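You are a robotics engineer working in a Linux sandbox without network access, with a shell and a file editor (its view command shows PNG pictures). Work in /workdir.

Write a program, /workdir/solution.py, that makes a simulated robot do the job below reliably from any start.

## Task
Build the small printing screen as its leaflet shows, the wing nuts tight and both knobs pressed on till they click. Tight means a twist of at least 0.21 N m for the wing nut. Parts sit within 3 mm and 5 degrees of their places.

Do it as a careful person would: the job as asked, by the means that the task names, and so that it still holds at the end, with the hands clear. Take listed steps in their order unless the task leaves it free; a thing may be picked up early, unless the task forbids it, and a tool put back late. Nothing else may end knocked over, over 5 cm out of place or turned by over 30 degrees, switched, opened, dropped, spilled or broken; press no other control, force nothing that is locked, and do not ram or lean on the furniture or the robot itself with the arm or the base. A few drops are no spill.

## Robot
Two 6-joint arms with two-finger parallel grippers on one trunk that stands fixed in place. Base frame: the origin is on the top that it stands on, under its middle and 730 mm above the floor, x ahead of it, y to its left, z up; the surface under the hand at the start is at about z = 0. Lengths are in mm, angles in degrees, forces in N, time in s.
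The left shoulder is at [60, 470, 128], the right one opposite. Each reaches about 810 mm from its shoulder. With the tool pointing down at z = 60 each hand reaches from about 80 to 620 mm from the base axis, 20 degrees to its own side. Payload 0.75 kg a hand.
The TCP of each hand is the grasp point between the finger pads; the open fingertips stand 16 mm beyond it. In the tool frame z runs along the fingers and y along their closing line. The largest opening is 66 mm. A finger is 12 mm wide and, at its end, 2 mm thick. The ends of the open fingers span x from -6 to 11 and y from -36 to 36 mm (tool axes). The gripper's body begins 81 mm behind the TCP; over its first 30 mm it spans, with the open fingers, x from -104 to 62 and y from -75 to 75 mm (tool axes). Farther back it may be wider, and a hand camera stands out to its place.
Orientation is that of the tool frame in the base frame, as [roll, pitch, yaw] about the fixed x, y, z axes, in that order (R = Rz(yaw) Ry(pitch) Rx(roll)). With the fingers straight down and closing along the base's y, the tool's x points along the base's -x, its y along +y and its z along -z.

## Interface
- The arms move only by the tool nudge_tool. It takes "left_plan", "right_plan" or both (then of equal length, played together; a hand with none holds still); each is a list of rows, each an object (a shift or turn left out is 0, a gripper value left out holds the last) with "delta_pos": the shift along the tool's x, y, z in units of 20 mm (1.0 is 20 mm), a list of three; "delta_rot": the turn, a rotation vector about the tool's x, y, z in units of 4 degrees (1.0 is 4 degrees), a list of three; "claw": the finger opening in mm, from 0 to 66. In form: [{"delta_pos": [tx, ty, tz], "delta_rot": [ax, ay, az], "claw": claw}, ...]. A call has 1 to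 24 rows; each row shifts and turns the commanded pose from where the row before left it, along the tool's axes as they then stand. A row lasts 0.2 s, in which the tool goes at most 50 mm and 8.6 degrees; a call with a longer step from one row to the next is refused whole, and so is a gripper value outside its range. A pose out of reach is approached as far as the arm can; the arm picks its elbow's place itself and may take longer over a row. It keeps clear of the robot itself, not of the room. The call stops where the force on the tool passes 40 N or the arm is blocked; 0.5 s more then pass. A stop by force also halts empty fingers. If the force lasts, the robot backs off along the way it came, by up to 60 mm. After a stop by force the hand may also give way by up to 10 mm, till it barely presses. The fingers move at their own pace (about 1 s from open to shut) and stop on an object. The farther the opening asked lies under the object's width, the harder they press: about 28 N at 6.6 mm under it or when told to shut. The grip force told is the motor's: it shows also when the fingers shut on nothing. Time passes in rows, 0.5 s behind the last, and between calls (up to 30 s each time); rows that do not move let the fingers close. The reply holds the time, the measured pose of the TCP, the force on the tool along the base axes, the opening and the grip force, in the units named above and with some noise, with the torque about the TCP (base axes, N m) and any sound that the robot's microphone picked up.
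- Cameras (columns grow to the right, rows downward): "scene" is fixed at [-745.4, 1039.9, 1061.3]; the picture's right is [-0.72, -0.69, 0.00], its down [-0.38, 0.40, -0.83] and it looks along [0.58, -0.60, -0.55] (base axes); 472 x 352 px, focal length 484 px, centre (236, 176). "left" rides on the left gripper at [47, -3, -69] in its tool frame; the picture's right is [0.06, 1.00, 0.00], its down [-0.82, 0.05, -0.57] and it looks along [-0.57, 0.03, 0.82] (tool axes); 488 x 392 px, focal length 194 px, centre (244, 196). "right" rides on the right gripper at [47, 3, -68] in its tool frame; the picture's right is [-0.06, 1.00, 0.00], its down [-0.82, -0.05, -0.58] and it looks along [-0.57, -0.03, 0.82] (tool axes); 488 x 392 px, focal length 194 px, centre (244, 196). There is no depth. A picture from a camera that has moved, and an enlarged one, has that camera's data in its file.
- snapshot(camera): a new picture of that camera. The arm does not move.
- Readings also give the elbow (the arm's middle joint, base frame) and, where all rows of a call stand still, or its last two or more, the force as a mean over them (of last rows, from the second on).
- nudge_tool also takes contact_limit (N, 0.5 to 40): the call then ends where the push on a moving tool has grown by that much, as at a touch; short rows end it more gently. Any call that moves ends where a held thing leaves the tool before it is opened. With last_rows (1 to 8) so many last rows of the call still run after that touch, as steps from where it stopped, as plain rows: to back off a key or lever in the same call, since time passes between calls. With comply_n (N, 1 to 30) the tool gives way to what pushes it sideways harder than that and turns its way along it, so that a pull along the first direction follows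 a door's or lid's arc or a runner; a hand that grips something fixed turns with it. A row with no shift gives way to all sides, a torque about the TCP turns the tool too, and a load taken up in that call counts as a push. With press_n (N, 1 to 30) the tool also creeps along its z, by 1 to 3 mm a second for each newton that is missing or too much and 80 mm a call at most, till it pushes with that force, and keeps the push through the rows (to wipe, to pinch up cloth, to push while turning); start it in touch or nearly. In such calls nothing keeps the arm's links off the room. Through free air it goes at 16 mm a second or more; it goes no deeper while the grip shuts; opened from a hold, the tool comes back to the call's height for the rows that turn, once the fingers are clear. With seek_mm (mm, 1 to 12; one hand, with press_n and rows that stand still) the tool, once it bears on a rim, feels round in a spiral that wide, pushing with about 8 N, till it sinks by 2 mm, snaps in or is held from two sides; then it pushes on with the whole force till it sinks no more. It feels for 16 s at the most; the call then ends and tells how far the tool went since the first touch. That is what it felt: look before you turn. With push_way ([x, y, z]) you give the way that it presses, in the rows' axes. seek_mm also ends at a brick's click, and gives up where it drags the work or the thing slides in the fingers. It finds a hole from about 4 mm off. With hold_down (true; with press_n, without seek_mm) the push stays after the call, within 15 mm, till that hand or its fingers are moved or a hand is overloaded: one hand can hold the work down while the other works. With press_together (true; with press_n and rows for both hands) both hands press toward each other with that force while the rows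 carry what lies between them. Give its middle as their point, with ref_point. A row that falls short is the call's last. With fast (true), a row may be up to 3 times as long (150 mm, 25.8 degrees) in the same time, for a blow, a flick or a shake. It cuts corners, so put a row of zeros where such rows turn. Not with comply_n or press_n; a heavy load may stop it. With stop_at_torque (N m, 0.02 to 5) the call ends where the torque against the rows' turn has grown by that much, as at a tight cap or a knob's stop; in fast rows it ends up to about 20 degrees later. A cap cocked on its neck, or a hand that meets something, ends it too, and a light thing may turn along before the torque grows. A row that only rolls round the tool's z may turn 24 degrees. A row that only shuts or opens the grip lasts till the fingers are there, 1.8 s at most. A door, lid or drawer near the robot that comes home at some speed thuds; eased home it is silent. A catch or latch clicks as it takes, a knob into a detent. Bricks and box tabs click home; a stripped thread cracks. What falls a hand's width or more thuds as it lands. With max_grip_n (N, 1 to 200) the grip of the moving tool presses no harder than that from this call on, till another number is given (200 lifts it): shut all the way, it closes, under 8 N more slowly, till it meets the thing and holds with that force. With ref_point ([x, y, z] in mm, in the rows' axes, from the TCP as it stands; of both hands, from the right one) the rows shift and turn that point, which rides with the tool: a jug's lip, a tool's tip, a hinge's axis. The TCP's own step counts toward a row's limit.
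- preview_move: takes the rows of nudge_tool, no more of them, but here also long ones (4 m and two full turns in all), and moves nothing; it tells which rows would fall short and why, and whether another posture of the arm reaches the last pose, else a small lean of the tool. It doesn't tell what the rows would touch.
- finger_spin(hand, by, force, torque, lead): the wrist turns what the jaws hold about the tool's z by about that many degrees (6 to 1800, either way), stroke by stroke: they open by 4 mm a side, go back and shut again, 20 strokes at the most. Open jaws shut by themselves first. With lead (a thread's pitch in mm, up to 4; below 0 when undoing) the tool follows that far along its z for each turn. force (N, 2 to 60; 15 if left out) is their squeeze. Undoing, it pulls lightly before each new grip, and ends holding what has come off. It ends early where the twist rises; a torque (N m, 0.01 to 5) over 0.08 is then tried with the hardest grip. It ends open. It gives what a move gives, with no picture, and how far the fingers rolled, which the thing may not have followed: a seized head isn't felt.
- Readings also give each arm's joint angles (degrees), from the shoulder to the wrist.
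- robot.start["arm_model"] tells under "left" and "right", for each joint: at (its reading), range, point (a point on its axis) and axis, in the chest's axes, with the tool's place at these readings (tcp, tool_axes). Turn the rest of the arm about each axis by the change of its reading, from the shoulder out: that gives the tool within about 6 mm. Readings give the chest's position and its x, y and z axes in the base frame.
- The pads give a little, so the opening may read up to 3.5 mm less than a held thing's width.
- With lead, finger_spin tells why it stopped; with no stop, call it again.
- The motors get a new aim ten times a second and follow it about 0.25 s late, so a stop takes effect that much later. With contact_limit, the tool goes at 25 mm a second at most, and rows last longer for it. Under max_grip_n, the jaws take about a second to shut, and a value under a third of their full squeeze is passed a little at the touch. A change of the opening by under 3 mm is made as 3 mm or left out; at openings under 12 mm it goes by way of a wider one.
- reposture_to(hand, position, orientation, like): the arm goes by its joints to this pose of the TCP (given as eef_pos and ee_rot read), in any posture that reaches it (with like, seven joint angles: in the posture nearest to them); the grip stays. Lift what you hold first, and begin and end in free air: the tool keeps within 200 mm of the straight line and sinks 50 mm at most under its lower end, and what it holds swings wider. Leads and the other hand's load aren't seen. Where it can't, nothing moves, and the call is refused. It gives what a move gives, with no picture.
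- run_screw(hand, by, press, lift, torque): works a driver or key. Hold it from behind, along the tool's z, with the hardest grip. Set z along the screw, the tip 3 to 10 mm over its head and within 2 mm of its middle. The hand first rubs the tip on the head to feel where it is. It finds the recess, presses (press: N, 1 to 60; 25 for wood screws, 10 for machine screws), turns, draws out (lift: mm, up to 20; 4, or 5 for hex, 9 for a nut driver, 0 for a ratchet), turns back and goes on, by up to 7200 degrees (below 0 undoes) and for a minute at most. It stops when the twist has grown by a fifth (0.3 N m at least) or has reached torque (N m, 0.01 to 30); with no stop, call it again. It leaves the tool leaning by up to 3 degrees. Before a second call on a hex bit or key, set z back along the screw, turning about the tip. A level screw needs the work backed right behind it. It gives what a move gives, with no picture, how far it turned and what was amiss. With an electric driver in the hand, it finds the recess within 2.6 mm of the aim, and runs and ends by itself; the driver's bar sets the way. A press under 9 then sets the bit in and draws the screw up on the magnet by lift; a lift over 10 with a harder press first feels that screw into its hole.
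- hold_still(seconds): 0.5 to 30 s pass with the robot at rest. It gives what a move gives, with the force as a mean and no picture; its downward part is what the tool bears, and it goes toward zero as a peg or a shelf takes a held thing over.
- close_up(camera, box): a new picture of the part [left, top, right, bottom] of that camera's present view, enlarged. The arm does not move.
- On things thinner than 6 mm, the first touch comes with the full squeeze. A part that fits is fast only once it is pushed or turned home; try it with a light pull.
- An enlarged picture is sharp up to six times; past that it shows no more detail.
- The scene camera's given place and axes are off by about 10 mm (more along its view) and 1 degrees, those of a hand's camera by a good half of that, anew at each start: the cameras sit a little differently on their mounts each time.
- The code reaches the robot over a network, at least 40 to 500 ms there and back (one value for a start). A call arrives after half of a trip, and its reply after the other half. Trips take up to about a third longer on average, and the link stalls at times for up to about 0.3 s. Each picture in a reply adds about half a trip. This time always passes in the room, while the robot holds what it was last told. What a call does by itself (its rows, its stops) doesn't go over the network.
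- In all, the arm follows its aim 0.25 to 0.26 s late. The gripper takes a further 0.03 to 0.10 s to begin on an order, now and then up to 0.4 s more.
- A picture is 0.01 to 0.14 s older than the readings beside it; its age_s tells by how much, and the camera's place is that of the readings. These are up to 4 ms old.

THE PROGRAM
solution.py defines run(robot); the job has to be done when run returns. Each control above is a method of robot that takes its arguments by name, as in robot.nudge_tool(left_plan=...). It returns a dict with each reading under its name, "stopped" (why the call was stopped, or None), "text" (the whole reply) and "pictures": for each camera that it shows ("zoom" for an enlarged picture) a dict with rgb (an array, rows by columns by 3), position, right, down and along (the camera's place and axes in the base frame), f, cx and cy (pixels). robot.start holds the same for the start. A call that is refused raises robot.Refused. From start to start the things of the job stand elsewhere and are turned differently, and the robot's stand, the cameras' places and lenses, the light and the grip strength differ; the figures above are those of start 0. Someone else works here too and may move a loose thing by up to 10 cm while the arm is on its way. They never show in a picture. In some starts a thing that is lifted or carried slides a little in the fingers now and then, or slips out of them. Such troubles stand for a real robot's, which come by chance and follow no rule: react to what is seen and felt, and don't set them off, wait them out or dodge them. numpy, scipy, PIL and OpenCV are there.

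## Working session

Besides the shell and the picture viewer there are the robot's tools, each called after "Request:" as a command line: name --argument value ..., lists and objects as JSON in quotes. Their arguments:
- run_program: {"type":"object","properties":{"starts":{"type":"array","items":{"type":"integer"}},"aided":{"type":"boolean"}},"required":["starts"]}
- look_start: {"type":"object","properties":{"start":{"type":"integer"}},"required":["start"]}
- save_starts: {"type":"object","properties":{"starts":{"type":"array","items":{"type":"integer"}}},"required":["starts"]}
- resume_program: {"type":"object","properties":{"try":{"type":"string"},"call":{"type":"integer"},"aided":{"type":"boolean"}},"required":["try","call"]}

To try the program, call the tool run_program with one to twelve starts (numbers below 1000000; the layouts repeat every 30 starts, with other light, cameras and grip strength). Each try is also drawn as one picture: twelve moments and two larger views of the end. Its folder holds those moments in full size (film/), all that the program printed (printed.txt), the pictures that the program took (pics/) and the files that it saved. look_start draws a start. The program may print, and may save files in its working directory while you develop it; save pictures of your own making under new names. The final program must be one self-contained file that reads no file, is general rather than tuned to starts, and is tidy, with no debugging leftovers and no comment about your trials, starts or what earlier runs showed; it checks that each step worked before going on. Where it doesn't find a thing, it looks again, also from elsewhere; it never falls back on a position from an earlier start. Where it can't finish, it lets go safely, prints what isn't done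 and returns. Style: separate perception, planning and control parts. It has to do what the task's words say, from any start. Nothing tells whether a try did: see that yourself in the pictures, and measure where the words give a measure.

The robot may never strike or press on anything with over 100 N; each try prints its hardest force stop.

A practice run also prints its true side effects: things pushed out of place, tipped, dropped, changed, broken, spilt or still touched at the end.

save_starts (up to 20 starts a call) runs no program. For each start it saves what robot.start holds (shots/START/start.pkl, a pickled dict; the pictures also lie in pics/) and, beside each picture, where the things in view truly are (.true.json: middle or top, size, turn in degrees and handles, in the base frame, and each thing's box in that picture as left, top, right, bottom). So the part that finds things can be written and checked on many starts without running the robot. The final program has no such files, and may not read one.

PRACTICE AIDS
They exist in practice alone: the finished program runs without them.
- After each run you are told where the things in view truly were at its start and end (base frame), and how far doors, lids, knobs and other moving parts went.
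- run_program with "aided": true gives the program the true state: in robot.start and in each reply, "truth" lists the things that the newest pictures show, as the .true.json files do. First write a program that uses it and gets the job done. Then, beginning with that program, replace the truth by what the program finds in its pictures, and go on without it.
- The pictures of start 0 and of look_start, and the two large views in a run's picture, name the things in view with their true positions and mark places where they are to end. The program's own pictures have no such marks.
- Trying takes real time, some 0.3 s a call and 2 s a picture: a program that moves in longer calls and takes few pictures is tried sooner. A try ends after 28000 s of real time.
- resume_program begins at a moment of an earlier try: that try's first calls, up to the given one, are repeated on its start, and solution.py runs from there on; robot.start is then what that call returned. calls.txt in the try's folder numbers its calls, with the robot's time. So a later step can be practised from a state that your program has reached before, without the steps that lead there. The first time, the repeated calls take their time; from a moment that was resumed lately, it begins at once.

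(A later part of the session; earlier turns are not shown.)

```bash
cd /workdir; cat src/e_map.py src/e_stock.py
```

```text
# ======================================================================================
# Perception: the table seen from above
# ======================================================================================

CELL = 2.0
GREY = np.array([0.13, 0.13])
GRID = np.stack(np.meshgrid(np.arange(-40, 760, CELL), np.arange(-820, 760, CELL), indexing="ij"), -1)


def cells_of(X):
    """Row and column of the map's cells under these points."""
    cells = np.round((np.asarray(X)[..., :2] - GRID[0, 0]) / CELL).astype(int)
    return tuple(np.moveaxis(np.clip(cells, 0, np.array(GRID.shape[:2]) - 1), -1, 0))


def cells_within(T, outline):
    corners = (apply(T, flat(outline, 0))[:, :2] - GRID[0, 0]) / CELL
    return cv2.fillConvexPoly(np.zeros(GRID.shape[:2], np.uint8), np.round(corners[:, ::-1]).astype(np.int32), 1) > 0


def cells_under(T, half_x, half_y):
    return cells_within(T, rectangle(half_x, half_y))


def distances(mask):
    """How far (mm) each cell is from the mask."""
    return CELL * np.minimum(cv2.distanceTransform((~mask).astype(np.uint8), cv2.DIST_L2, 5), 1e3)


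def grown(mask, margin):
    return distances(mask) <= margin


def opened(mask, width):
    """The parts of a mask that are at least this wide."""
    return grown(distances(~mask) > width / 2, width / 2)


def filled(mask):
    outlines, _ = cv2.findContours(mask.astype(np.uint8), cv2.RETR_EXTERNAL, cv2.CHAIN_APPROX_NONE)
    return cv2.drawContours(np.zeros(mask.shape, np.uint8), outlines, -1, 1, -1) > 0


def tints(picture):
    """Redness, blueness and brightness (all as logarithms) of each pixel; NaN where a finger is."""
    light = np.log(cv2.GaussianBlur(picture.rgb.astype(np.float32), (0, 0), 0.7) + 4)
    tint = np.dstack([light[..., 0] - light[..., 1], light[..., 2] - light[..., 1], light[..., 1]])
    coarse = np.ones(picture.size[::-1] // 4)
    rays = np.c_[(4 * pixels_of(coarse) - picture.centre) / picture.f, np.ones(coarse.size)]
    hidden = picture.hidden(apply(picture.camera, 150 * rays)).reshape(coarse.shape).astype(np.uint8)
    tint[cv2.resize(cv2.dilate(hidden, np.ones((3, 3))), tuple(picture.size)) > 0] = np.nan
    return tint


def table_tint(pictures):
    """The table's redness and blueness: the commonest in these pictures."""
    values = np.concatenate([tints(picture)[::3, ::3, :2].reshape(-1, 2) for picture in pictures])
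    middle = np.nanmedian(values, axis=0)
    for _ in range(4):
        middle = values[np.linalg.norm(values - middle, axis=1) < 0.06].mean(0)
    return middle


def is_wood(red, blue):
    return (red - blue > 0.13) & (red > 0.06) & (red + blue > -0.2)


class TableMap:
    """Tints, less the table's own, just above the table and the frame's cells as most of the pictures show them."""

    def __init__(self, pictures, frame):
        X = np.dstack([GRID, np.where(frame, FRAME_TOP + 3, 7.0)])
        layers = []
        for picture in pictures:
            tint = tints(picture)
            tint[..., :2] -= picture.table_tint
            bare = np.linalg.norm(tint[..., :2], axis=2) < 0.07
            tint[..., 2] -= np.median(tint[..., 2][bare]) if bare.any() else np.nanmedian(tint[..., 2])
            uv = picture.project(X).astype(np.float32) - 0.5
            layer = cv2.remap(tint, uv[..., 0], uv[..., 1], cv2.INTER_LINEAR, borderValue=(np.nan,) * 3)
            sight = unit(picture.camera[:3, 3] - X)
            behind = np.any([frame[cells_of(X + sight * rise / sight[..., 2:])] for rise in (7, 15)], axis=0)
            layer[(sight[..., 2] < 0.5) | behind & ~frame] = np.nan
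            layers.append(layer)
        layers = np.array(layers)
        wooden = is_wood(layers[..., 0], layers[..., 1]).sum(0)
        layers.sort(axis=0)
        count = np.isfinite(layers).sum(0, keepdims=True)
        middle = sum(np.take_along_axis(layers, np.maximum(k, 0), 0)[0] for k in ((count - 1) // 2, count // 2)) / 2
        self.seen = count[0, ..., 0] > 0
        self.red, self.blue, self.light = np.moveaxis(np.nan_to_num(middle), 2, 0)
        self.wood = is_wood(self.red, self.blue)
        self.solid_wood = wooden > 0.82 * count[0, ..., 0]
        self.bare = self.seen & (np.hypot(self.red, self.blue) < 0.1)

    def board(self, known):
        """The cells of the washers' rest: wood outside the known cells that is much wider than a bar."""
        wood = filled(self.wood & ~known)
        return grown(opened(wood, 84), 24) & wood

    def strips(self, known):
        """Pose and length of each straight wooden strip outside the known cells."""
        found, wood = [], self.solid_wood & ~known
        for _ in range(8):
            labels, stats = cv2.connectedComponentsWithStats(opened(wood, 12).astype(np.uint8))[1:3]
            if len(stats) < 2 or stats[1:, -1].max() * CELL ** 2 < 1800:
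                break
            X = GRID[labels == 1 + stats[1:, -1].argmax()]
            angles = np.radians(np.arange(0, 180, 1.5))
            across = X @ [-np.sin(angles), np.cos(angles)]
            lines = [(np.convolve(np.bincount(((a - a.min()) / CELL).astype(int)), np.hanning(19), "same"), a)
                     for a in across.T]
            k = int(np.argmax([votes.max() for votes, _ in lines]))
            votes, a = lines[k]
            T = flat_pose(*X[np.abs(a - a.min() - CELL * (votes.argmax() + 0.5)) < 16].mean(0), np.degrees(angles[k]))
            steps = np.arange(-270, 271, CELL)
            axis = sum((self.wood & ~known)[cells_of(apply(T, np.c_[steps, 0 * steps + y, steps]))] for y in (-6, 0, 6))
            ends = np.r_[steps[0], steps[np.convolve(axis, np.ones(3), "same") < 3], steps[-1]]
            low, high = ends[ends <= 0].max(), ends[ends >= 0].min()
            found.append((T @ shift(x=(low + high) / 2), high - low - 2 * CELL))
            wood = wood & ~cells_under(found[-1][0], (high - low) / 2 + 6, 21)
        return found

    def spots(self, known, patches):
        """Strength, place and brightness of the grey or black spots, the clearest first.

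        They are looked for outside the known cells, and on some patches that each have one colour of their own.
        """
        def above_surroundings(values, scale):
            coded = np.clip(128 + values * scale, 0, 255).astype(np.uint8)
            return values - (cv2.medianBlur(coded, 35) - 128.0) / scale
        light = above_surroundings(self.light, 80)
        grey = np.minimum(above_surroundings(self.blue, 400), self.blue + 0.12 * cv2.blur(self.wood * 1.0, (25, 25)))
        mark = np.clip(grey / 0.08 - 0.25, 0, 1) * (self.red > -0.1)
        mark = np.minimum(mark + np.clip(-light / 0.2 - 1.7, 0, 1) * ~grown(self.wood, 10), 1) * (self.seen & ~known)
        for patch in filter(np.any, (patch & self.seen for patch in patches)):
            tint = np.c_[self.red[patch], self.blue[patch]]
            usual = np.median(tint, axis=0)
            mark[patch] = np.clip(3 * (tint - usual) @ (GREY - usual) / norm(GREY - usual) ** 2 - 0.6, 0, 1)
        strength = cv2.GaussianBlur(mark, (0, 0), 4) - cv2.GaussianBlur(mark, (0, 0), 12)
        peaks = (strength == cv2.dilate(strength, np.ones((13, 13)))) & (strength > 0.08)
        shade = cv2.GaussianBlur(mark * light, (0, 0), 4) / (cv2.GaussianBlur(mark, (0, 0), 4) + 1e-6)
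        return sorted(zip(strength[peaks], GRID[peaks], shade[peaks]), key=lambda spot: -spot[0])
# ======================================================================================
# Perception: telling the parts apart and taking stock
# ======================================================================================


def bar_from_strip(pictures, T, length):
    """The bar that a wooden strip on the map is, or None; where none fits flat, one may lie on something."""
    pictures = sorted(pictures, key=lambda p: norm(p.camera[:3, 3] - T[:3, 3]) + 1e3 * ~p.shows(T[None, :3, 3], 20)[0])[:3]
    fits = []
    for left, right in ((0, 0), (20, 0), (0, 20), (20, 20)):
        for kind in BARS:
            spare, propped = kind.size[0] - length, bool(left or right)
            if -45 < spare < 130:
                play = max(abs(spare) / 2, 8)
                slope = pose(rot_y(np.degrees(left - right) / (kind.size[0] - 40)), (0, 0, (left + right) / 2))
                starts = [T @ shift(x=way * play) @ slope @ stance for way in (-1, 0, 1) for stance in kind.stances]
                spread = (3, 3, 4, 8, 8, 5) if propped else (0.5, 0.5, 4, 8, 8, 1)
                fit = best_fit(pictures, kind.model, starts, spread, (7, 5, 3, 2, 1.5))
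                doubt = 0.04 * (tilt_of(fit.pose) > 20) + 0.05 * propped + 0.002 * abs(spare)
                fits.append((fit.quality - doubt, kind, fit.pose))
        if max((fit[0] for fit in fits), default=1) > 0.5:
            break
    quality, kind, T = max(fits, key=lambda fit: fit[0], default=(0, None, None))
    note('strip', length, len(fits), quality, kind and kind.name, *([T[:3, 3], tilt_of(T)] if kind else []))
    return Part(kind, T) if quality > 0.33 else None


def edge_directions(picture, scale):
    """The edges of a shrunk picture as complex numbers of the doubled angle, up to 1 long for clear edges."""
    small = cv2.resize(260 * picture.light ** 0.22, None, fx=scale, fy=scale, interpolation=cv2.INTER_AREA)
    across, down = (cv2.Sobel(small, -1, *order) / 4 for order in ((1, 0), (0, 1)))
    field = ((down - 1j * across) ** 2).sum(2)
    return gaussian_filter(field / (np.abs(field) + (1.5 * picture.faint) ** 2), 1.0)


def located(picture, model, starts, reach, tilt, blockers=()):
    """Slides each start's edges over a close-up, up to `reach` each way, and fits the few that match best."""
    pixel, placed = 0.6, []
    scale, r = norm(picture.camera[:3, 3] - starts[0][:3, 3]) / picture.f / pixel, int(reach / pixel)
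    field, near = np.pad(edge_directions(picture, scale), r + 1), 1 - 0.1 * (np.mgrid[-1:1:2j * r + 1j, -1:1:2j * r + 1j] ** 2).sum(0)
    for T in starts:
        X, along, weight = edge_samples(picture, model, T, blockers, 70)
        if len(X) > 15:
            uv = picture.project(apply(T, X))
            pattern = weight * (unit(picture.project(apply(T, X + 0.05 * along)) - uv) @ (1, -1j)) ** 2
            windows = (field[row:row + 2 * r + 1, column:column + 2 * r + 1] for column, row in (scale * uv).astype(int) + 1)
            score = near * sum(map(np.multiply, pattern, windows)).real / (weight.sum() + 5)
            slide = (np.array(np.unravel_index(score.argmax(), score.shape))[::-1] - r) / scale
            origin, moved_to = picture.on_plane(uv.mean(0) + np.array([(0, 0), slide]), apply(T, X)[:, 2].mean())
            placed.append((score.max(), shift(*moved_to - origin) @ T))
    placed.sort(key=lambda pair: -pair[0])
    fits = [fit_model([picture], model, T, (tilt, tilt, 15, 4, 4, 3), (first, 1.5, 1.5, 0.8, 0.4), None, blockers)
            for _, T in placed[:3] for first in (4, 2)]
    return max(fits, key=lambda fit: fit.quality * min(1.0, fit.count / 60), default=Fit(starts[0]))


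def yaws_of(kind, T):
    """The turns about the upright axis to try on a small part that rests like this."""
    return range(0, 360, 18) if abs(T[2, 2]) < 0.98 else range(-90, 90, 18) if kind is NUT else [0]


def small_part_at(picture, p, floors, likely, blockers=()):
    """The small part that a close-up shows near p on one of these floors, or None.

    The likely kind is favoured, and so is the upright stance: a flat washer also looks like a tilted one.
    """
    fits, sight = [], picture.project(p)
    for kind in sorted(SMALL_PARTS, key=lambda kind: kind is not likely):
        for stances, tilt, favour in ((kind.stances[:1], 1.2, 0.1), (kind.stances[1:], 5, 0)):
            starts = []
            for floor, stance in itertools.product(floors, stances):
                place = picture.on_plane(sight, floor + apply(stance, kind.middle)[2])
                starts += [flat_pose(*place[:2], yaw, floor) @ stance for yaw in yaws_of(kind, stance)]
            fit = located(picture, kind.model, starts, 14, tilt, blockers)
            fits.append((fit.quality + favour + 0.05 * (kind is likely), fit.quality, Part(kind, fit.pose)))
        if max(quality for _, quality, _ in fits) > 0.75:
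            break
    note('fits', *[f'{part.kind.name} {quality:.2f}' for _, quality, part in fits])
    return max((found for found in fits if found[1] > 0.5), key=lambda found: found[0], default=[None])[-1]


def refit(picture, kind, T, blockers):
    """A part's pose in a picture, given about where it is."""
    if kind in BARS:
        starts = [T @ shift(x=x) for x in (0, -7, 7, -18, 18)]
        return best_fit([picture], kind.model, starts, (1, 1, 6, 6, 6, 2), (7, 5, 3, 2, 1.2), blockers)
    fit = fit_model([picture], kind.model, T, (1, 1, 10, 5, 5, 2), (5, 3, 2, 1.5, 0.8, 0.4), None, blockers)
    if fit.quality < 0.7:
        starts = [turned_about(apply(T, kind.middle), rot_z(yaw)) @ T for yaw in yaws_of(kind, T)]
        again = located(picture, kind.model, starts, 10, 1, blockers)
        fit = again if again.quality > fit.quality + 0.03 else fit
    return fit


def near_misses(picture, kind, T):
    """Poses that a fit may have taken for this one: a bar slid along, or a washer's two rims mixed up."""
    if kind in BARS:
        return [T @ shift(x=x) for x in sorted(range(-15, 16, 3), key=abs)]
    sight, right = unit(T[:3, 3] - picture.camera[:3, 3]), picture.camera[:3, 0]
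    errors = itertools.product((0, -3, 3), (0, -5, 5)) if kind is WASHER else [(0, 0)]
    return [shift(*depth * sight) @ turned_about(T[:3, 3], rot_of(tilt * right)) @ T for depth, tilt in errors]


def fit_in_fingers(pictures, kind, held):
    """Where a part sits between the fingers, given where it was last; all poses are in the tool's frame."""
    search, prior = (5, 3, 2, 1.2, 0.7, 0.4), squared(kind, held)
    spread = (1 if kind in BARS else 2, 6, 2 if kind in BARS else 3, 4, 1, 4)
    fit = fit_model(pictures, kind.model, held, spread, search, prior)
    if fit.quality < 0.62:
        slides = [shift(x, 0, z) @ prior for x, z in ((7, 0), (-7, 0), (0, 6), (0, -5))]
        slides += [pose(rot_y(turn)) @ prior for turn in ((-8, 8, -17, 17) if kind in BARS else (-25, 25))]
        again = best_fit(pictures, kind.model, slides, (3, 12, 4, 6, 1, 5), search)
        fit = again if again.quality > fit.quality + 0.08 else fit
    T, search = fit.pose, (0.6, 0.4, 0.3)
    if kind in BARS:
        T, search = squared(kind, T) @ shift(x=(held[:3, 3] - T[:3, 3]) @ T[:3, 0]), (1.5, 1, 0.6, 0.4)
    fits = [fit_model(pictures, kind.model, start, spread, search) for start in near_misses(pictures[0], kind, T)]
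    return fits[int(np.argmax([fit.quality - 0.0015 * k for k, fit in enumerate(fits)]))]


def cells_of_parts(parts, margin):
    cells = np.zeros(GRID.shape[:2], bool)
    for foot, half_x, half_y, _ in (part.blocks()[0] for part in parts):
        cells |= cells_under(foot, half_x + margin, half_y + margin)
    return cells


def large_patches(mask, area):
    labels, stats = cv2.connectedComponentsWithStats(mask.astype(np.uint8))[1:3]
    return mask & (stats[labels, -1] * CELL ** 2 > area)


def rough_part(scene, p, shade):
    """A small part as far as the map tells: dark ones are knobs, those on the rest are washers."""
    floor = scene.floor_under(p)
    kind = KNOB if shade < -0.42 else WASHER if floor == RAIL_TOP else NUT
    return Part(kind, shift(p[0], p[1], floor), seen=False)


def plain_patches(scene, bars):
    """The cells of the bars' free tops, and those of the stencil's blue."""
    leaves = np.any([cells_within(scene.panel, leaf) for leaf in LEAVES] + [cells_under(scene.panel, 3, 62)], axis=0)
    tops = cells_of_parts(bars, -2) & ~cells_of_parts([part for part in scene.mounted() if part not in bars], 4)
    loose_bars = cells_of_parts([part for part in scene.loose() if part.kind in BARS], 12)
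    return tops & ~loose_bars, cells_under(scene.panel, 94, 64) & ~grown(leaves, 3) & ~loose_bars


def take_in_spots(scene, spots, earlier):
    """Clear spots become parts, those seen closely before if they are still there; faint ones become hints."""
    scene.hints = []
    for strength, p, shade in spots:
        same = [part for part in earlier if part not in scene.parts and norm(part.middle[:2] - p) < 10]
        part = same[0] if same else rough_part(scene, p, shade)
        (scene.parts if same or strength > 0.25 else scene.hints).append(part)


def find_panel_again(scene, pictures):
    """Follows the panel where it has been moved."""
    model = scene.assembly()[0]
    fits = [find_panel(picture, scene.panel, model) for picture in sorted(pictures, key=lambda p: -int(stencil_mask(p).sum()))[:5]]
    best = max((fit for fit in fits if fit), key=lambda fit: fit.quality, default=None)
    note('panel again', [fit and round(float(fit.quality), 2) for fit in fits], best and pose_error(best.pose, scene.panel))
    scene.move_panel(levelled(best.pose if best else scene.panel, 0))


def survey_table(scene, room, pictures):
    """Fills in the scene and the room's limits from pictures of the whole table."""
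    find_panel_again(scene, pictures)
    frame = [part for part in scene.mounted() if part.kind in BARS]
    earlier = [part for part in scene.loose() if part.seen_closely and part.kind in SMALL_PARTS]
    table = TableMap(pictures, cells_of_parts(frame, 0))
    panel = cells_under(scene.panel, 136, 106)
    board = table.board(grown(panel, 8))
    if board.any():
        middle, (a, b), angle = cv2.minAreaRect(GRID[board].astype(np.float32))
        scene.rest = flat_pose(*middle, angle + 90 * (b > a))
    bulky = opened(table.seen & ~table.bare & ~table.wood & ~panel & ~board, 44)
    strips = table.strips(grown(bulky, 6) | grown(board, 4) | cells_of_parts(frame, 10))
    bars = [bar for bar in (bar_from_strip(pictures, T, length) for T, length in strips) if bar]
    scene.parts = scene.mounted() + bars
    known = panel | grown(board, 4) | cells_of_parts(bars, 12)
    fixed = bulky | large_patches(grown(opened(table.seen & ~table.bare & ~known, 8), 3), 2600)
    room.take_limits(fixed)
    scene.elbow_room = distances(fixed | board | ~table.seen)
    spots = table.spots(known & ~board | grown(fixed, 8), plain_patches(scene, frame))
    note('spots', *[f'{s:.2f}{p}' for s, p, _ in spots if room.on_table(p)][:16])
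    take_in_spots(scene, [spot for spot in spots if room.on_table(spot[1])], earlier)
    scene.adopt_seated()
```

```bash
cd /workdir; cat src/f_paths.py src/g_grips.py
```

```text
# ======================================================================================
# Planning: reach and ways
# ======================================================================================

TIP = np.array([(0.0, 0.0, FINGERTIP)])


def eased(count):
    """Shares of a way, one for each row, with shorter steps at both ends."""
    steps = np.r_[0.5, np.ones(count - 1), 0.35, 0.15] if count > 1 else np.array([0.6, 0.3, 0.1])
    return np.cumsum(steps) / steps.sum()


def swing_path(side, q0, q1, step=40.0):
    """Joint angles on a way by the joints, raised where the fingertips would dip under both ends."""
    probe = [forward(side, q) for q in np.linspace(q0, q1, 9)]
    moves = np.abs([pose_error(b, a) for a, b in zip(probe, probe[1:])])
    count = 8 * max(np.linalg.norm(moves[:, :3], axis=1).max() / step, np.linalg.norm(moves[:, 3:], axis=1).max() / 7.3)
    path = []
    for t in eased(int(count) + 1):
        q = q0 + t * (q1 - q0)
        T = forward(side, q)
        dip = probe[0][2, 3] + t * (probe[-1][2, 3] - probe[0][2, 3]) - T[2, 3]
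        q[1] -= np.degrees(max(dip, 0) / max(radius_of(side, T[:3, 3]), 150))
        path.append(q)
    return path


class Room:
    """What hands and arms must keep off: the table, the robot's trunk, the leaflet and the side wall."""

    HAND = np.array([(x, y, z) for x in (-104, 62) for y in (-75, 75) for z in (-81, -112)]
                    + [(95, y, z) for y in (-25, 25) for z in (-80, -125)], float)

    def __init__(self):
        self.wall = -575.0
        self.leaflet = (-220.0, 280.0, 550.0)
        self.clutter = np.zeros(GRID.shape[:2], bool)
        self.joint_offsets = {side: np.zeros(6) for side in SHOULDER}

    def take_limits(self, fixed):
        """Reads the places of the wall, the leaflet and other people's things from the map of fixed things."""
        x, y = GRID[:, 0, 0], GRID[0, :, 1]
        self.clutter = grown(fixed & (y > 300), 10)
        walled = (fixed[(x > 250) & (x < 550)].mean(0) > 0.5) & (y < -500)
        self.wall = y[walled].max() + 4 if walled.any() else y[0]
        labels = cv2.connectedComponents(opened(fixed, 20).astype(np.uint8))[1]
        ahead = labels[x > 560][:, np.abs(y) < 300]
        if ahead.any():
            X = GRID[labels == np.bincount(ahead[ahead > 0]).argmax()]
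            foot = X[X[:, 0] < X[:, 0].min() + 70]
            self.leaflet = (foot[:, 1].min(), foot[:, 1].max(), X[:, 0].min())

    def on_table(self, p):
        """Whether a point lies on the part of the table that the arms work on."""
        return p[0] > 40 and self.wall + 8 < p[1] < 560 and 125 < min(radius_of(side, p) for side in SHOULDER) < 690

    def over_clutter(self, X):
        return bool(self.clutter[cells_of(X[X[:, 2] < 165])].any())

    def clearance(self, side, q, load=TIP):
        """How far the arm and its load (points in the tool's frame) stay from all that."""
        T, points, _ = chain(side, q)
        hand, load = apply(T, self.HAND), apply(T, load)
        shoulder_back = SHOULDER[side] + rot_z(q[0]) @ rot_y(q[1]) @ (-25, 0, 320)

        def from_trunk(X):
            return np.hypot(X[:, 0] + 94, np.maximum(np.abs(X[:, 1]) - 183, 0)).min() - 94
        X = np.vstack([hand, load, points[3] + (40, 0, 0)])
        right, left, front = self.leaflet
        leaflet = np.max([X[:, 1] - left - 10, right - 10 - X[:, 1], front + 0.5 * X[:, 2] - X[:, 0], X[:, 2] - 290], axis=0)
        return min(hand[:, 2].min() - 4, leaflet.min(),
                   from_trunk(np.linspace(points[2], points[3], 12)) - 126,
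                   from_trunk(apply(T, [(-60, 0, -173), (18, 0, -119)])) - 90,
                   hand[:, 1].min() - self.wall - 8, points[3, 1] - self.wall - 60,
                   shoulder_back[1] - self.wall - 15, load[:, 1].min() - self.wall, from_trunk(load),
                   np.linalg.norm(load[:, :2] - SHOULDER[side][:2], axis=1).min() - 85)

    def posture(self, side, tool, margin=7.0):
        """The joint angles for a pose that the arm can take freely, else None."""
        q = solve_joints(side, tool)
        free = q is not None and within_limits(q - self.joint_offsets[side], margin) and self.clearance(side, q) > margin
        return q if free else None

    def reachable(self, side, tool, margin=7.0):
        return self.posture(side, tool, margin) is not None

    def route(self, side, q0, q1, load, step):
        """Joint angles on the clearest of a few ways, straight by the joints or by a folded posture; else None."""
        folded = solve_joints(side, from_shoulder(side, 35, 340, 200))
        first, second = (np.r_[folded[:5], q[5]] for q in (q0, q1))
        offsets, ways = self.joint_offsets[side], []
        needed = min(0, *(self.clearance(side, q + offsets, load) for q in (q0, q1))) - 5
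        for stops in ([q0, q1], [q0, first, second, q1]):
            path = [q for a, b in zip(stops, stops[1:]) for q in swing_path(side, a, b, step)]
            if min(self.clearance(side, q + offsets, load) for q in path) > needed:
                ways.append((sum(self.over_clutter(apply(forward(side, q + offsets), load)) for q in path), path))
                if ways[-1][0] == 0:
                    break
        return min(ways, key=lambda way: way[0])[1] if ways else None


def from_shoulder(side, azimuth, radius, z, turn=0.0, lean=0.0):
    """A tool pose by its bearing (toward the other arm) and distance from the shoulder."""
    azimuth *= -1 if side == "left" else 1
    p = SHOULDER[side] * (1, 1, 0) + rot_z(azimuth) @ (radius, 0, z)
    return tool_pose(p, azimuth + turn, lean)


def bearing(side, p):
    return heading(np.asarray(p)[:2] - SHOULDER[side][:2])


def radius_of(side, p):
    return norm(np.asarray(p)[:2] - SHOULDER[side][:2])


def panel_views(room, side, centre, count=9):
    """Tool poses that show the panel from postures as unlike as may be."""
    options = []
    for turn, lean, bank, distance in itertools.product(range(-150, 151, 50), (-35, -15, 0, 20), (-22, 0, 22), (150, 230)):
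        outward = bearing(side, centre)
        R = rot_z(outward) @ rot_y(lean) @ rot_x(bank) @ tool_pose((0, 0, 0), turn)[:3, :3]
        T = pose(R, centre - R @ (47 - 0.13 * (distance + 69), 0, distance))
        if T[2, 3] > 115 and room.reachable(side, T, 12) and apply(T, Room.HAND)[:, 2].min() > 150:
            options.append((solve_joints(side, T), T, distance))
    if not options:
        return []
    scale = np.array([10, 20, 25, 30, 25, 90])
    chosen = [min(options, key=lambda o: abs(o[0][5]) + abs(o[0][3]) + abs(o[0][4] - 65) - o[2])]
    while len(chosen) < min(count, len(options)):
        chosen.append(max(options, key=lambda o: min(norm((o[0] - c[0]) / scale) for c in chosen)))
    tour = [chosen.pop(0)]
    while chosen:
        tour.append(chosen.pop(int(np.argmin([np.abs(c[0] - tour[-1][0]).sum() for c in chosen]))))
    return [T for _, T, _ in tour]
# ======================================================================================
# Planning: how to take a part
# ======================================================================================

CARRY_HEIGHT = 62.0
LEANS = (0, 12, -12, 22, -22, 32, -32, 40)
PAD_OUTLINE = np.array([(-15.6, 0, -24.7), (-1.2, 0, 15.3), (8.6, 0, 15.6), (16.2, 0, -24.4)])
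HAND_SKIN = np.array([(x, y, z) for x in np.linspace(-104, 62, 8) for y in np.linspace(-75, 75, 7) for z in (-81, -112)]
                     + [(x, y, z) for x, z in ((65, -70), (88, -78)) for y in (-22, 0, 22)], float)


@functools.lru_cache(maxsize=64)
def finger_skin(opening):
    """Points on the fingers' inner and outer edges, the tips' first."""
    points = []
    for back in (0, 6, 12, 18, 26, 36, 50):
        for x in (-1.2 - 0.36 * back, PAD_MIDDLE, 8.6 + 0.19 * back):
            points += [(x, way * (opening / 2 + y), FINGERTIP - back) for way in (1, -1) for y in (0, 1.6 + 0.47 * back)]
    return np.array(points)


def fingertips(opening):
    return finger_skin(opening)[:12]


def pinch(point, yaw, lean, low):
    """The tool's pose with its lowest corner at height `low` and the point midway across the pads."""
    outline = apply(tool_pose((0, 0, 0), 0, lean), PAD_OUTLINE)
    k = outline[:, 2].argmin()
    height = outline[k, 2] + max(point[2] - low, 2.0)
    across = [np.interp(height, edge[:, 2], edge[:, 0]) for edge in (outline[k:], outline[k::-1])]
    return tool_pose((point[0], point[1], low) - rot_z(yaw) @ (np.mean(across), 0, outline[k, 2]), yaw, lean)


def turned_about(point, R):
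    return pose(R, point - R @ point)


class Grip:
    """A way to take a part: the part's pose in the tool's frame, its width there, and the opening before.

    A grip that is `only_to_shift` is not good enough for mounting; with `touch` the tips go down to the floor.
    """

    def __init__(self, held, width, cost, only_to_shift=False, touch=False, spare=12):
        self.held, self.width, self.opening, self.cost = held, width, width + spare, cost
        self.only_to_shift, self.touch = only_to_shift, touch

    def tool_for(self, T):
        return T @ inverse(self.held)


def squared(kind, held):
    """A part's pose in the tool's frame once the pads have centred it and, if it has flats, squared it up."""
    middle = apply(held, kind.middle)
    if kind in BARS:
        face = max((held[:3, 1], held[:3, 2]), key=lambda axis: abs(axis[1]))
        held = turned_about(middle, rot_of(np.degrees(np.cross(face * np.sign(face[1]), (0, 1, 0))))) @ held
    return shift(y=-middle[1]) @ held


def lean_cost(lean):
    """Leaning is worse where it lowers the camera, whose view then grazes the work."""
    return 0.7 * lean if lean > 0 else -0.3 * lean


def bar_grips(T, floor):
    width, grips = 28 if abs(T[2, 2]) > 0.7 else 20, []
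    for flip, offset in itertools.product((0, 180), (0, 20, -20, 40, -40, 60, -60)):
        point = apply(T, (offset, 0, 10))
        low = max(point[2] - 6.5, floor + 3.5)
        for lean in LEANS:
            tool = pinch(point, yaw_of(T) + flip, lean, low)
            grips.append(Grip(inverse(tool) @ T, width, lean_cost(lean) + 0.008 * offset ** 2, abs(offset) > 40))
        for bank in (-24, -14, 14, 24):
            tool = turned_about(point, rot_of(bank * T[:3, 0])) @ pinch(point, yaw_of(T) + flip, 0, low)
            tool = shift(z=low - 2 - apply(tool, fingertips(width + 15))[:, 2].min()) @ tool
            grips.append(Grip(inverse(tool) @ T, width + 3, 40 + abs(bank) + 0.008 * offset ** 2, True))
    return grips


def nut_grips(T, floor):
    """By the tips of its wings, or failing that by its boss; upright, also on the wrist's axis, to be turned."""
    tips, upright, grips = apply(T, WING_TIPS), tilt_of(T) < 20, []
    point = np.r_[tips.mean(0)[:2], tips[:, 2].min()]
    low = max(point[2] - (9.5 if upright else 6), floor - 0.5)
    for flip, lean in itertools.product((90, -90), LEANS):
        spins = upright and lean == 0
        tool = pinch(point, yaw_of(T) + flip, lean, low) @ shift(x=2.5 * spins)
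        grips.append(Grip(inverse(tool) @ T, 33, 0.3 * abs(lean), not spins, low < floor))
    for flip, lean in itertools.product((0, 180), LEANS):
        tool = pinch(apply(T, (0, 0, 4)), yaw_of(T) + flip, lean, floor + 2)
        grips.append(Grip(inverse(tool) @ T, 14 if abs(T[2, 2]) > 0.3 else 9, 40 + 0.3 * abs(lean), True, spare=22))
    return grips


def round_grips(T, point, low, width, yaws, touch=False):
    return [Grip(inverse(pinch(point, yaw, lean, low)) @ T, width, lean_cost(lean), touch=touch)
            for yaw, lean in itertools.product(yaws, LEANS)]


def grips_of(part, floor, rest=None):
    """All the ways to take a part as it rests now; a washer on a rail is taken across the rail."""
    kind, T, all_round = part.kind, part.pose, range(0, 360, 30)
    if kind in BARS:
        return bar_grips(T, floor)
    if kind is NUT:
        return nut_grips(T, floor)
    if kind is KNOB:
        head = apply(T, (0, 0, 23))
        yaws = all_round if abs(T[2, 2]) > 0.8 else heading(T[:3, 2]) + np.array([0, 180])
        return round_grips(T, head, max(head[2] - 9, floor + 2), 28, yaws)
    if floor == RAIL_TOP and T[2, 3] > RAIL_TOP - 4:
        return round_grips(T, part.middle, T[2, 3] - 1.4, 22, yaw_of(rest) + np.array([0, 180]))
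    return round_grips(T, part.middle, T[2, 3] - 0.5, 22, all_round, True)


def strain(room, side, tool, rise=CARRY_HEIGHT):
    """How awkward it is to come down to a pose from `rise` above it; infinite where that can't be done."""
    q = room.posture(side, tool, 3)
    if q is None or not room.reachable(side, shift(z=rise) @ tool, 3):
        return np.inf
    return 0.2 * max(60 - q[2], 0) + 0.03 * abs(q[5]) + 0.03 * abs(q[3]) + 0.08 * max(32 - q[4], 0) ** 2


def crowding(room, tool, opening, blocks):
    """A cost for fingers or hand that come near other things; infinite where they would touch."""
    hand = apply(tool, HAND_SKIN)
    gap = min(gap_to_blocks(apply(tool, finger_skin(opening)), blocks), gap_to_blocks(hand[hand[:, 2] < 70], blocks) - 3)
    return np.inf if gap < 1 else 2.0 * max(7 - gap, 0) + 25 * room.over_clutter(hand)


def viewing_pose(room, side, p, height):
    """The cost and the tool's pose for the easiest look down on a point with the hand's camera."""
    options = []
    for turn, lean in itertools.product((0, 45, -45, 90, -90, 135, -135, 180), (0, 15, -15, 30, 42)):
        tool = tool_pose(p, bearing(side, p) + turn, lean)
        tool = tool @ shift(-12, 0, (height - p[2]) / tool[2, 2])
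        options.append((strain(room, side, tool, 15) + 0.3 * abs(lean) + 0.02 * abs(turn), tool))
    return min(options, key=lambda option: option[0])
```

```bash
cd /workdir; cat src/g_plan.py
```

```text
# ======================================================================================
# Planning: which arm brings which part where
# ======================================================================================

SPOTS = np.array(list(itertools.product(range(170, 540, 20), range(-470, 480, 20))), float)
STATIONS = list(itertools.product(range(290, 380, 10), range(-80, 81, 20), range(0, 360, 10)))
UP = np.array([0.0, 0.0, 1.0])


def other(side):
    return "left" if side == "right" else "right"


def turns_of(kind):
    """The turns about the upright axis that leave a part as good as it was."""
    return [pose(rot_z(yaw)) for yaw in range(0, 360, 180 if kind in BARS else 30)]


def with_up(up):
    """An orientation in which this direction of a part points upward."""
    axis = np.cross(up, UP)
    return rot_of(np.degrees(np.arccos(np.clip(up[2], -1, 1))) * (unit(axis) if norm(axis) > 1e-6 else np.eye(3)[0]))


def settled_poses(part, turn_over):
    """(cost, pose when let go, pose at rest) for setting a part down as it lay, or a quarter turn nearer upright."""
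    kind, now = part.kind, part.pose[2, :3]
    if part.upright or not turn_over:
        T = kind.resting(with_up(UP if part.upright else now))
        return [(0.0, T, T)]
    poses = []
    for target in [UP] if now[2] > -0.3 else [np.array([0.0, way, 0.0]) for way in (1, -1)]:
        toward = unit(np.cross(target, now))
        for tilt in np.linspace(0, kind.topple if target is UP else 35, 4) if abs(now[2] + 0.5) > 0.2 else [0]:
            poses.append((0.7 * tilt, kind.resting(with_up(rot_of(tilt * toward) @ target)), kind.resting(with_up(target))))
    return poses


class Transfer:
    """One arm takes a part with a grip and lets it go at a goal: a seat, or a spot where it comes to rest."""

    def __init__(self, side, part, grip, cost, goal, seat=None, at_rest=None):
        self.side, self.part, self.grip, self.cost = side, part, grip, cost
        self.goal, self.seat, self.at_rest = goal, seat, at_rest


def cheapest(options):
    return min((option for option in options if option), key=lambda option: option.cost, default=None)


class Planner:
    def __init__(self, scene, room):
        self.scene, self.room = scene, room
        self.failed_poses, self.spin_cache = [], {}

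    def effort(self, side, tool, opening, blocks):
        """The cost of bringing the open fingers to a pose."""
        cost = strain(self.room, side, tool)
        return cost if cost == np.inf else cost + crowding(self.room, tool, opening, blocks)

    def usable_grips(self, side, part, ignoring=None):
        """The grips that this arm can take, with their costs, the cheapest first."""
        scene, usable = self.scene, []
        blocks = scene.blocks([part, ignoring])
        floor = min(scene.floor_under(part.middle, [part, ignoring]), part.kind.model.lowest(part.pose) + 4)
        blocks = [block for block in blocks if block[3] > floor + 1]
        for grip in grips_of(part, floor, scene.rest):
            tool = grip.tool_for(part.pose)
            failures = sum(norm(pose_error(tool, failed)) < 9 for failed in self.failed_poses)
            usable.append((grip.cost + 15 * failures + self.effort(side, tool, grip.opening, blocks), grip))
        return sorted((pair for pair in usable if pair[0] < np.inf), key=lambda pair: pair[0])

    def can_spin(self, side, p):
        """Whether this arm can turn its upright hand all round over a point."""
        key = (side, round(p[0] / 4), round(p[1] / 4))
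        if key not in self.spin_cache:
            self.spin_cache[key] = all(
                self.room.reachable(side, tool_pose((4 * key[1], 4 * key[2], z), bearing(side, p) + turn), 4)
                for z in (43, 90) for turn in (0, -75, 75, -150, 150))
        return self.spin_cache[key]

    def seat_effort(self, side, kind, grip, goal, blocks):
        tool = grip.tool_for(goal)
        if grip.only_to_shift or kind is NUT and not self.can_spin(side, goal[:3, 3]):
            return np.inf
        q = solve_joints(side, tool)
        room_to_turn = 0.2 * abs(q[5] + 125) if kind is NUT and q is not None else 0
        return self.effort(side, shift(z=4) @ tool, grip.opening, blocks) + room_to_turn

    def to_seat(self, side, part, grips):
        """The cheapest way for this arm to bring a part straight to an open seat, or None."""
        scene, kind, best = self.scene, part.kind, None
        blocks = [block for block in scene.blocks([part]) if block[3] > kind.seats[0][2, 3] + 1]
        for (grip_cost, grip), seat, turn in itertools.product(grips, scene.open_seats(kind), turns_of(kind)):
            if best and grip_cost >= best.cost:
                break
            goal = scene.seat_pose(kind, seat) @ turn
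            cost = grip_cost + self.seat_effort(side, kind, grip, goal, blocks)
            if cost < (best.cost if best else np.inf):
                best = Transfer(side, part, grip, cost, goal, seat)
        return best

    def mounting_grips(self, side, kind, panel, seats):
        """The grips of an upright part with which this arm can reach one of these seats, the cheapest first."""
        grips, known = [], {}
        for grip in grips_of(Part(kind, np.eye(4)), 0.0):
            key = round(grip.held[0, 2], 2)
            if kind not in (WASHER, KNOB) or key not in known:
                known[key] = min((self.seat_effort(side, kind, grip, panel @ kind.seats[seat] @ turn, [])
                                  for seat in seats for turn in turns_of(kind)), default=np.inf)
            grips.append((grip.cost + known[key], grip))
        return sorted((pair for pair in grips if pair[0] < np.inf), key=lambda pair: pair[0])

    def free_places(self, part, spots, reserved):
        """For each spot with room for the part: its place on the floor there, and the yaws that fit."""
        scene = self.scene
        taken = np.zeros(GRID.shape[:2], bool) if reserved is None else reserved.copy()
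        for foot, half_x, half_y, _ in scene.blocks([part]):
            taken |= cells_under(foot, half_x, half_y)
        space = np.minimum(scene.elbow_room, distances(taken))
        on_panel = cells_under(*panel_block(scene.panel)[:3])
        inside, outside = distances(~on_panel), distances(on_panel)
        half = part.kind.size[0] / 2 - 12 if part.kind in BARS else 0.0
        for spot in spots:
            floor = PANEL_TOP * on_panel[cells_of(spot)]
            yaws = []
            for yaw in range(0, 360, 15 if part.kind in BARS else 30):
                axis = spot + np.linspace(-half, half, 13)[:, None] * rot_z(yaw)[:2, 0]
                level = inside[cells_of(axis[4:9])].min() > 20 if floor else outside[cells_of(axis)].min() > 24
                if level and space[cells_of(axis)].min() > (24 if part.kind in BARS else 36):
                    yaws.append(yaw)
            if yaws:
                yield spot, floor, yaws

    def to_spot(self, side, part, grips, spots, turn_over=False, onward=None, reserved=None, enough=6):
        """The cheapest way to set a part down at one of the first few spots that will do, or None.

        `onward` tells the cost of going on from a pose at rest.
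        """
        blocks, poses = self.scene.blocks([part]), settled_poses(part, turn_over)
        grips, best = distinct(grips, part), None
        for spot, floor, yaws in itertools.islice(self.free_places(part, spots, reserved), 80 if grips else 0):
            before = best
            for yaw, (pose_cost, let_go, at_rest) in itertools.product(yaws, poses):
                place = flat_pose(*spot, yaw, floor)
                for grip_cost, grip in grips:
                    limit = (best.cost if best else np.inf) - pose_cost - grip_cost
                    if limit <= 0:
                        break
                    cost = self.effort(side, grip.tool_for(place @ let_go), grip.opening, blocks)
                    if cost < limit:
                        cost += onward(place @ at_rest) if onward else 0
                        if cost < limit:
                            best = Transfer(side, part, grip, pose_cost + grip_cost + cost, place @ let_go, None, place @ at_rest)
                        break
            enough -= bool(before or best)
            if enough <= 0:
                break
        return best

    def handy_spots(self, side, part, near=0.15):
        """Spots well within this arm's reach, the easiest and nearest first."""
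        sweet = from_shoulder(side, 32, 370, 0)[:2, 3]
        cost = np.linalg.norm(SPOTS - sweet, axis=1) + near * np.linalg.norm(SPOTS - part.middle[:2], axis=1)
        return SPOTS[np.argsort(cost)]

    def shared_spots(self, giver):
        """Spots that both arms may reach, the easiest first; the one who takes over needs the straighter hand."""
        radii = [np.linalg.norm(SPOTS - SHOULDER[side][:2], axis=1) for side in (giver, other(giver))]
        cost = np.maximum(radii[0] - 20, radii[1]) + 2 * np.maximum(250 - SPOTS[:, 0], 0)
        return SPOTS[np.argsort(cost)][np.sort(cost) < 680]

    def onward_to_seat(self, side, part):
        """A function that tells what it costs this arm to mount a part like this one from a pose."""
        scene, kind = self.scene, part.kind
        grips, blocks = self.mounting_grips(side, kind, scene.panel, scene.open_seats(kind)), scene.blocks([part])

        def onward(T):
            costs = (cost + self.effort(side, grip.tool_for(T), grip.opening, blocks) for cost, grip in grips)
            return min(itertools.islice((cost for cost in costs if cost < np.inf), 4), default=np.inf)
        return onward if grips else None

    def turning_over(self, side, part, grips):
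        """The way to stand a part up, else to lay it where it can be stood up."""
        def onward(T):
            laid = Part(part.kind, T)
            self.scene.parts.remove(part)
            way = self.to_spot(side, laid, self.usable_grips(side, laid), [laid.middle[:2]], True)
            self.scene.parts.append(part)
            return 60 + way.cost if way else np.inf
        spots = self.handy_spots(side, part)
        return (self.to_spot(side, part, grips, spots, True)
                or self.to_spot(side, part, grips, spots, False, onward, enough=1))

    def next_transfer(self, kind):
        """The next move that brings a loose part of this kind nearer to an open seat, or None."""
        options = [(side, part, self.usable_grips(side, part))
                   for part in self.scene.loose(kind) if part.seen_closely for side in SHOULDER]
        options = sorted((option for option in options if option[2]), key=lambda option: option[2][0][0])
        upright = [option for option in options if option[1].upright]
        best = cheapest(self.to_seat(*option) for option in upright)
        for same_arm, (side, part, grips) in itertools.product((True, False), upright):
            onward = None if best else self.onward_to_seat(side if same_arm else other(side), part)
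            if onward:
                spots = self.handy_spots(side, part) if same_arm else self.shared_spots(side)
                best = self.to_spot(side, part, grips, spots, False, onward)
        for side, part, grips in options:
            if not best and not part.upright:
                best = self.turning_over(side, part, grips)
        for side, part, grips in upright:
            if not best and (grips[0][0] > 25 or grips[0][1].only_to_shift):
                best = self.to_spot(side, part, grips, self.handy_spots(side, part))
        return best

    def clearing(self, part, reserved):
        """The way to put a part down outside the reserved cells, or None."""
        ways = []
        for side in SHOULDER:
            grips, spots = self.usable_grips(side, part), self.handy_spots(side, part)
            ways.append(self.to_spot(side, part, grips, spots, True, reserved=reserved)
                        or self.to_spot(side, part, grips, spots, reserved=reserved))
        return cheapest(ways)

    def in_the_way(self, kind, seat):
        """The loose parts that lie on a seat."""
        blocks = Part(kind, self.scene.seat_pose(kind, seat)).blocks()[:1]
        return [part for part in self.scene.loose() if gap_to_blocks(part.outline(), blocks) < -1]

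    def steadying_pose(self, side, panel, stud_place, blocks=()):
        """Where this arm's shut fingers can press on the frame, well clear of a hand that turns on that stud."""
        points = [(x, y) for x in (-75, -25, 25, 75) for y in (86, -86)] + [(x, y) for x in (116, -116) for y in (43, -43)]
        options = []
        for p, turn, lean in itertools.product(apply(panel, flat(points, FRAME_TOP)), (0, 35, -35), (12, 28)):
            tool = pinch(p, bearing(side, p) + turn, lean, FRAME_TOP)
            body = apply(tool, np.vstack([Room.HAND, (0, 0, -HAND)]))
            apart = np.linalg.norm(body[:, :2] - stud_place[:2], axis=1).min()
            own_side = (body[-1, 1] - stud_place[1]) * np.sign(SHOULDER[side][1])
            if apart > 155 and own_side > 130 and norm(p[:2] - stud_place[:2]) > 150:
                cost = self.effort(side, shift(z=8) @ tool, 0, blocks) + 0.2 * max(230 - apart, 0) + 0.2 * lean
                options.append((cost, tool))
        cost, tool = min(options, key=lambda option: option[0], default=(np.inf, None))
        return tool if cost < np.inf else None

    def pressing_pose(self, knob):
        """The arm and the pose that can best press a knob down with the shut fingertips."""
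        top, options = apply(knob.pose, (0, 0, KNOB.size[2])), []
        for side, turn, lean in itertools.product(SHOULDER, (0, 45, -45), (0, 12, -12, 25)):
            tool = pinch(top, bearing(side, top) + turn, lean, top[2])
            options.append((strain(self.room, side, tool) + abs(lean), side, tool))
        return min(options, key=lambda option: option[0])[1:]

    def turning_arm(self, panel, seat, spare=0.0):
        """The arm that can turn a nut on this seat while the other one holds the frame, or None."""
        p = (panel @ NUT.seats[seat])[:3, 3]
        for side in sorted(SHOULDER, key=lambda side: radius_of(side, p)):
            if all(self.can_spin(side, p[:2] + spare * step) for step in rectangle(0.7, 0.7)):
                if spare or self.steadying_pose(other(side), panel, p) is not None:
                    return side
        return None

    def workable(self, panel, kinds):
        """Whether all that is left to do for these kinds can be done with the panel at this pose."""
        scene = self.scene
        if NUT in kinds and not all(self.turning_arm(panel, seat) for seat in scene.unfinished_seats(NUT)):
            return False
        return all(any(self.mounting_grips(side, kind, panel, [seat]) for side in SHOULDER)
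                   for kind in kinds if kind is not NUT for seat in scene.unfinished_seats(kind))

    def panel_shift(self):
        """The way to pull the panel by a bar to a workable place: the pull, the parts in the way, the cells swept."""
        scene, options = self.scene, []
        outlines = [(part, part.outline()) for part in scene.loose()]
        edge = flat([(x, y) for x in np.linspace(-130, 130, 9) for y in np.linspace(-100, 100, 7)], 0)
        for x, y, yaw in STATIONS:
            goal = flat_pose(x, y, yaw)
            turn = abs(wrap(yaw - yaw_of(scene.panel)))
            if turn <= 90 and all(self.turning_arm(goal, seat, 14) for seat in scene.unfinished_seats(NUT)):
                way = [blend(scene.panel, goal, t) for t in np.linspace(0.1, 1, 10)]
                if min(scene.elbow_room[cells_of(apply(T, edge))].min() for T in way[2:]) > 6:
                    blocks = [panel_block(T) for T in way]
                    hit = [part for part, outline in outlines if gap_to_blocks(outline, blocks) < 5]
                    cost = 60 * len(hit) + 0.2 * norm(goal[:2, 3] - scene.panel[:2, 3]) + 0.3 * turn + 0.2 * abs(y)
                    options.append((cost, way, hit))
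        handles = [(cost, side, bar, grip) for side in SHOULDER for bar in scene.mounted() if bar.kind in BARS
                   for cost, grip in self.usable_grips(side, bar) if not grip.only_to_shift]
        handles.sort(key=lambda handle: handle[0])
        for _, way, hit in sorted(options, key=lambda option: option[0])[:40]:
            moves = [T @ inverse(scene.panel) for T in way]
            pulls = (Transfer(side, bar, grip, cost, way[-1]) for cost, side, bar, grip in handles
                     if all(strain(self.room, side, move @ grip.tool_for(bar.pose)) < np.inf for move in moves[::-3]))
            pull = next(pulls, None)
            if pull and self.workable(way[-1], LEAFLET_ORDER):
                swept = np.any([cells_under(T, 130, 100) for T in [scene.panel] + way], axis=0)
                return pull, hit, swept
        return None


class PinSearch:
    """Chooses where to aim a part at its pins, from a cloud of guesses at how far off they were measured.

    An offset is ahead, aside and, for a bar, how much farther aside its front end is.
    """

    def __init__(self, kind):
        spread = (1.2, 0.6, 0.5) if kind in BARS else (0.8, 0.7, 0.0)
        self.guesses = np.random.default_rng(1).standard_t(4, (3000, 3)) * spread
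        self.guesses[0] = 0
        self.weights = np.ones(len(self.guesses))
        self.ends, self.play = ((1, -1), 1.7) if kind in BARS else ((0,), 1.05 if kind is NUT else 1.5)

    def chances(self, offset):
        """For each guess and each pin, the chance that it finds its hole."""
        miss = self.guesses - offset
        distance = np.hypot(miss[:, :1], miss[:, 1:2] + miss[:, 2:] * self.ends)
        return 0.9 / (1 + np.exp(np.minimum((distance - self.play) / 0.25, 30)))

    def best_offset(self):
        return max(self.guesses[:400], key=lambda offset: self.weights @ self.chances(offset).prod(1))

    def learn(self, offset, went_in):
        """Takes in a failed try; `went_in` tells for each pin whether it surely found its hole."""
        chances = self.chances(offset)
        self.weights *= (1 - chances.prod(1)) * np.where(went_in, chances + 0.1, 1).prod(1)


def distinct(grips, part):
    """The best few grips; of those that differ only by the turn about a round part, the cheapest."""
    if part.kind in (WASHER, KNOB) and part.upright:
        grips = list({round(grip.held[0, 2], 1): (cost, grip) for cost, grip in grips[::-1]}.values())
    return sorted(grips, key=lambda pair: pair[0])[:24]
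```

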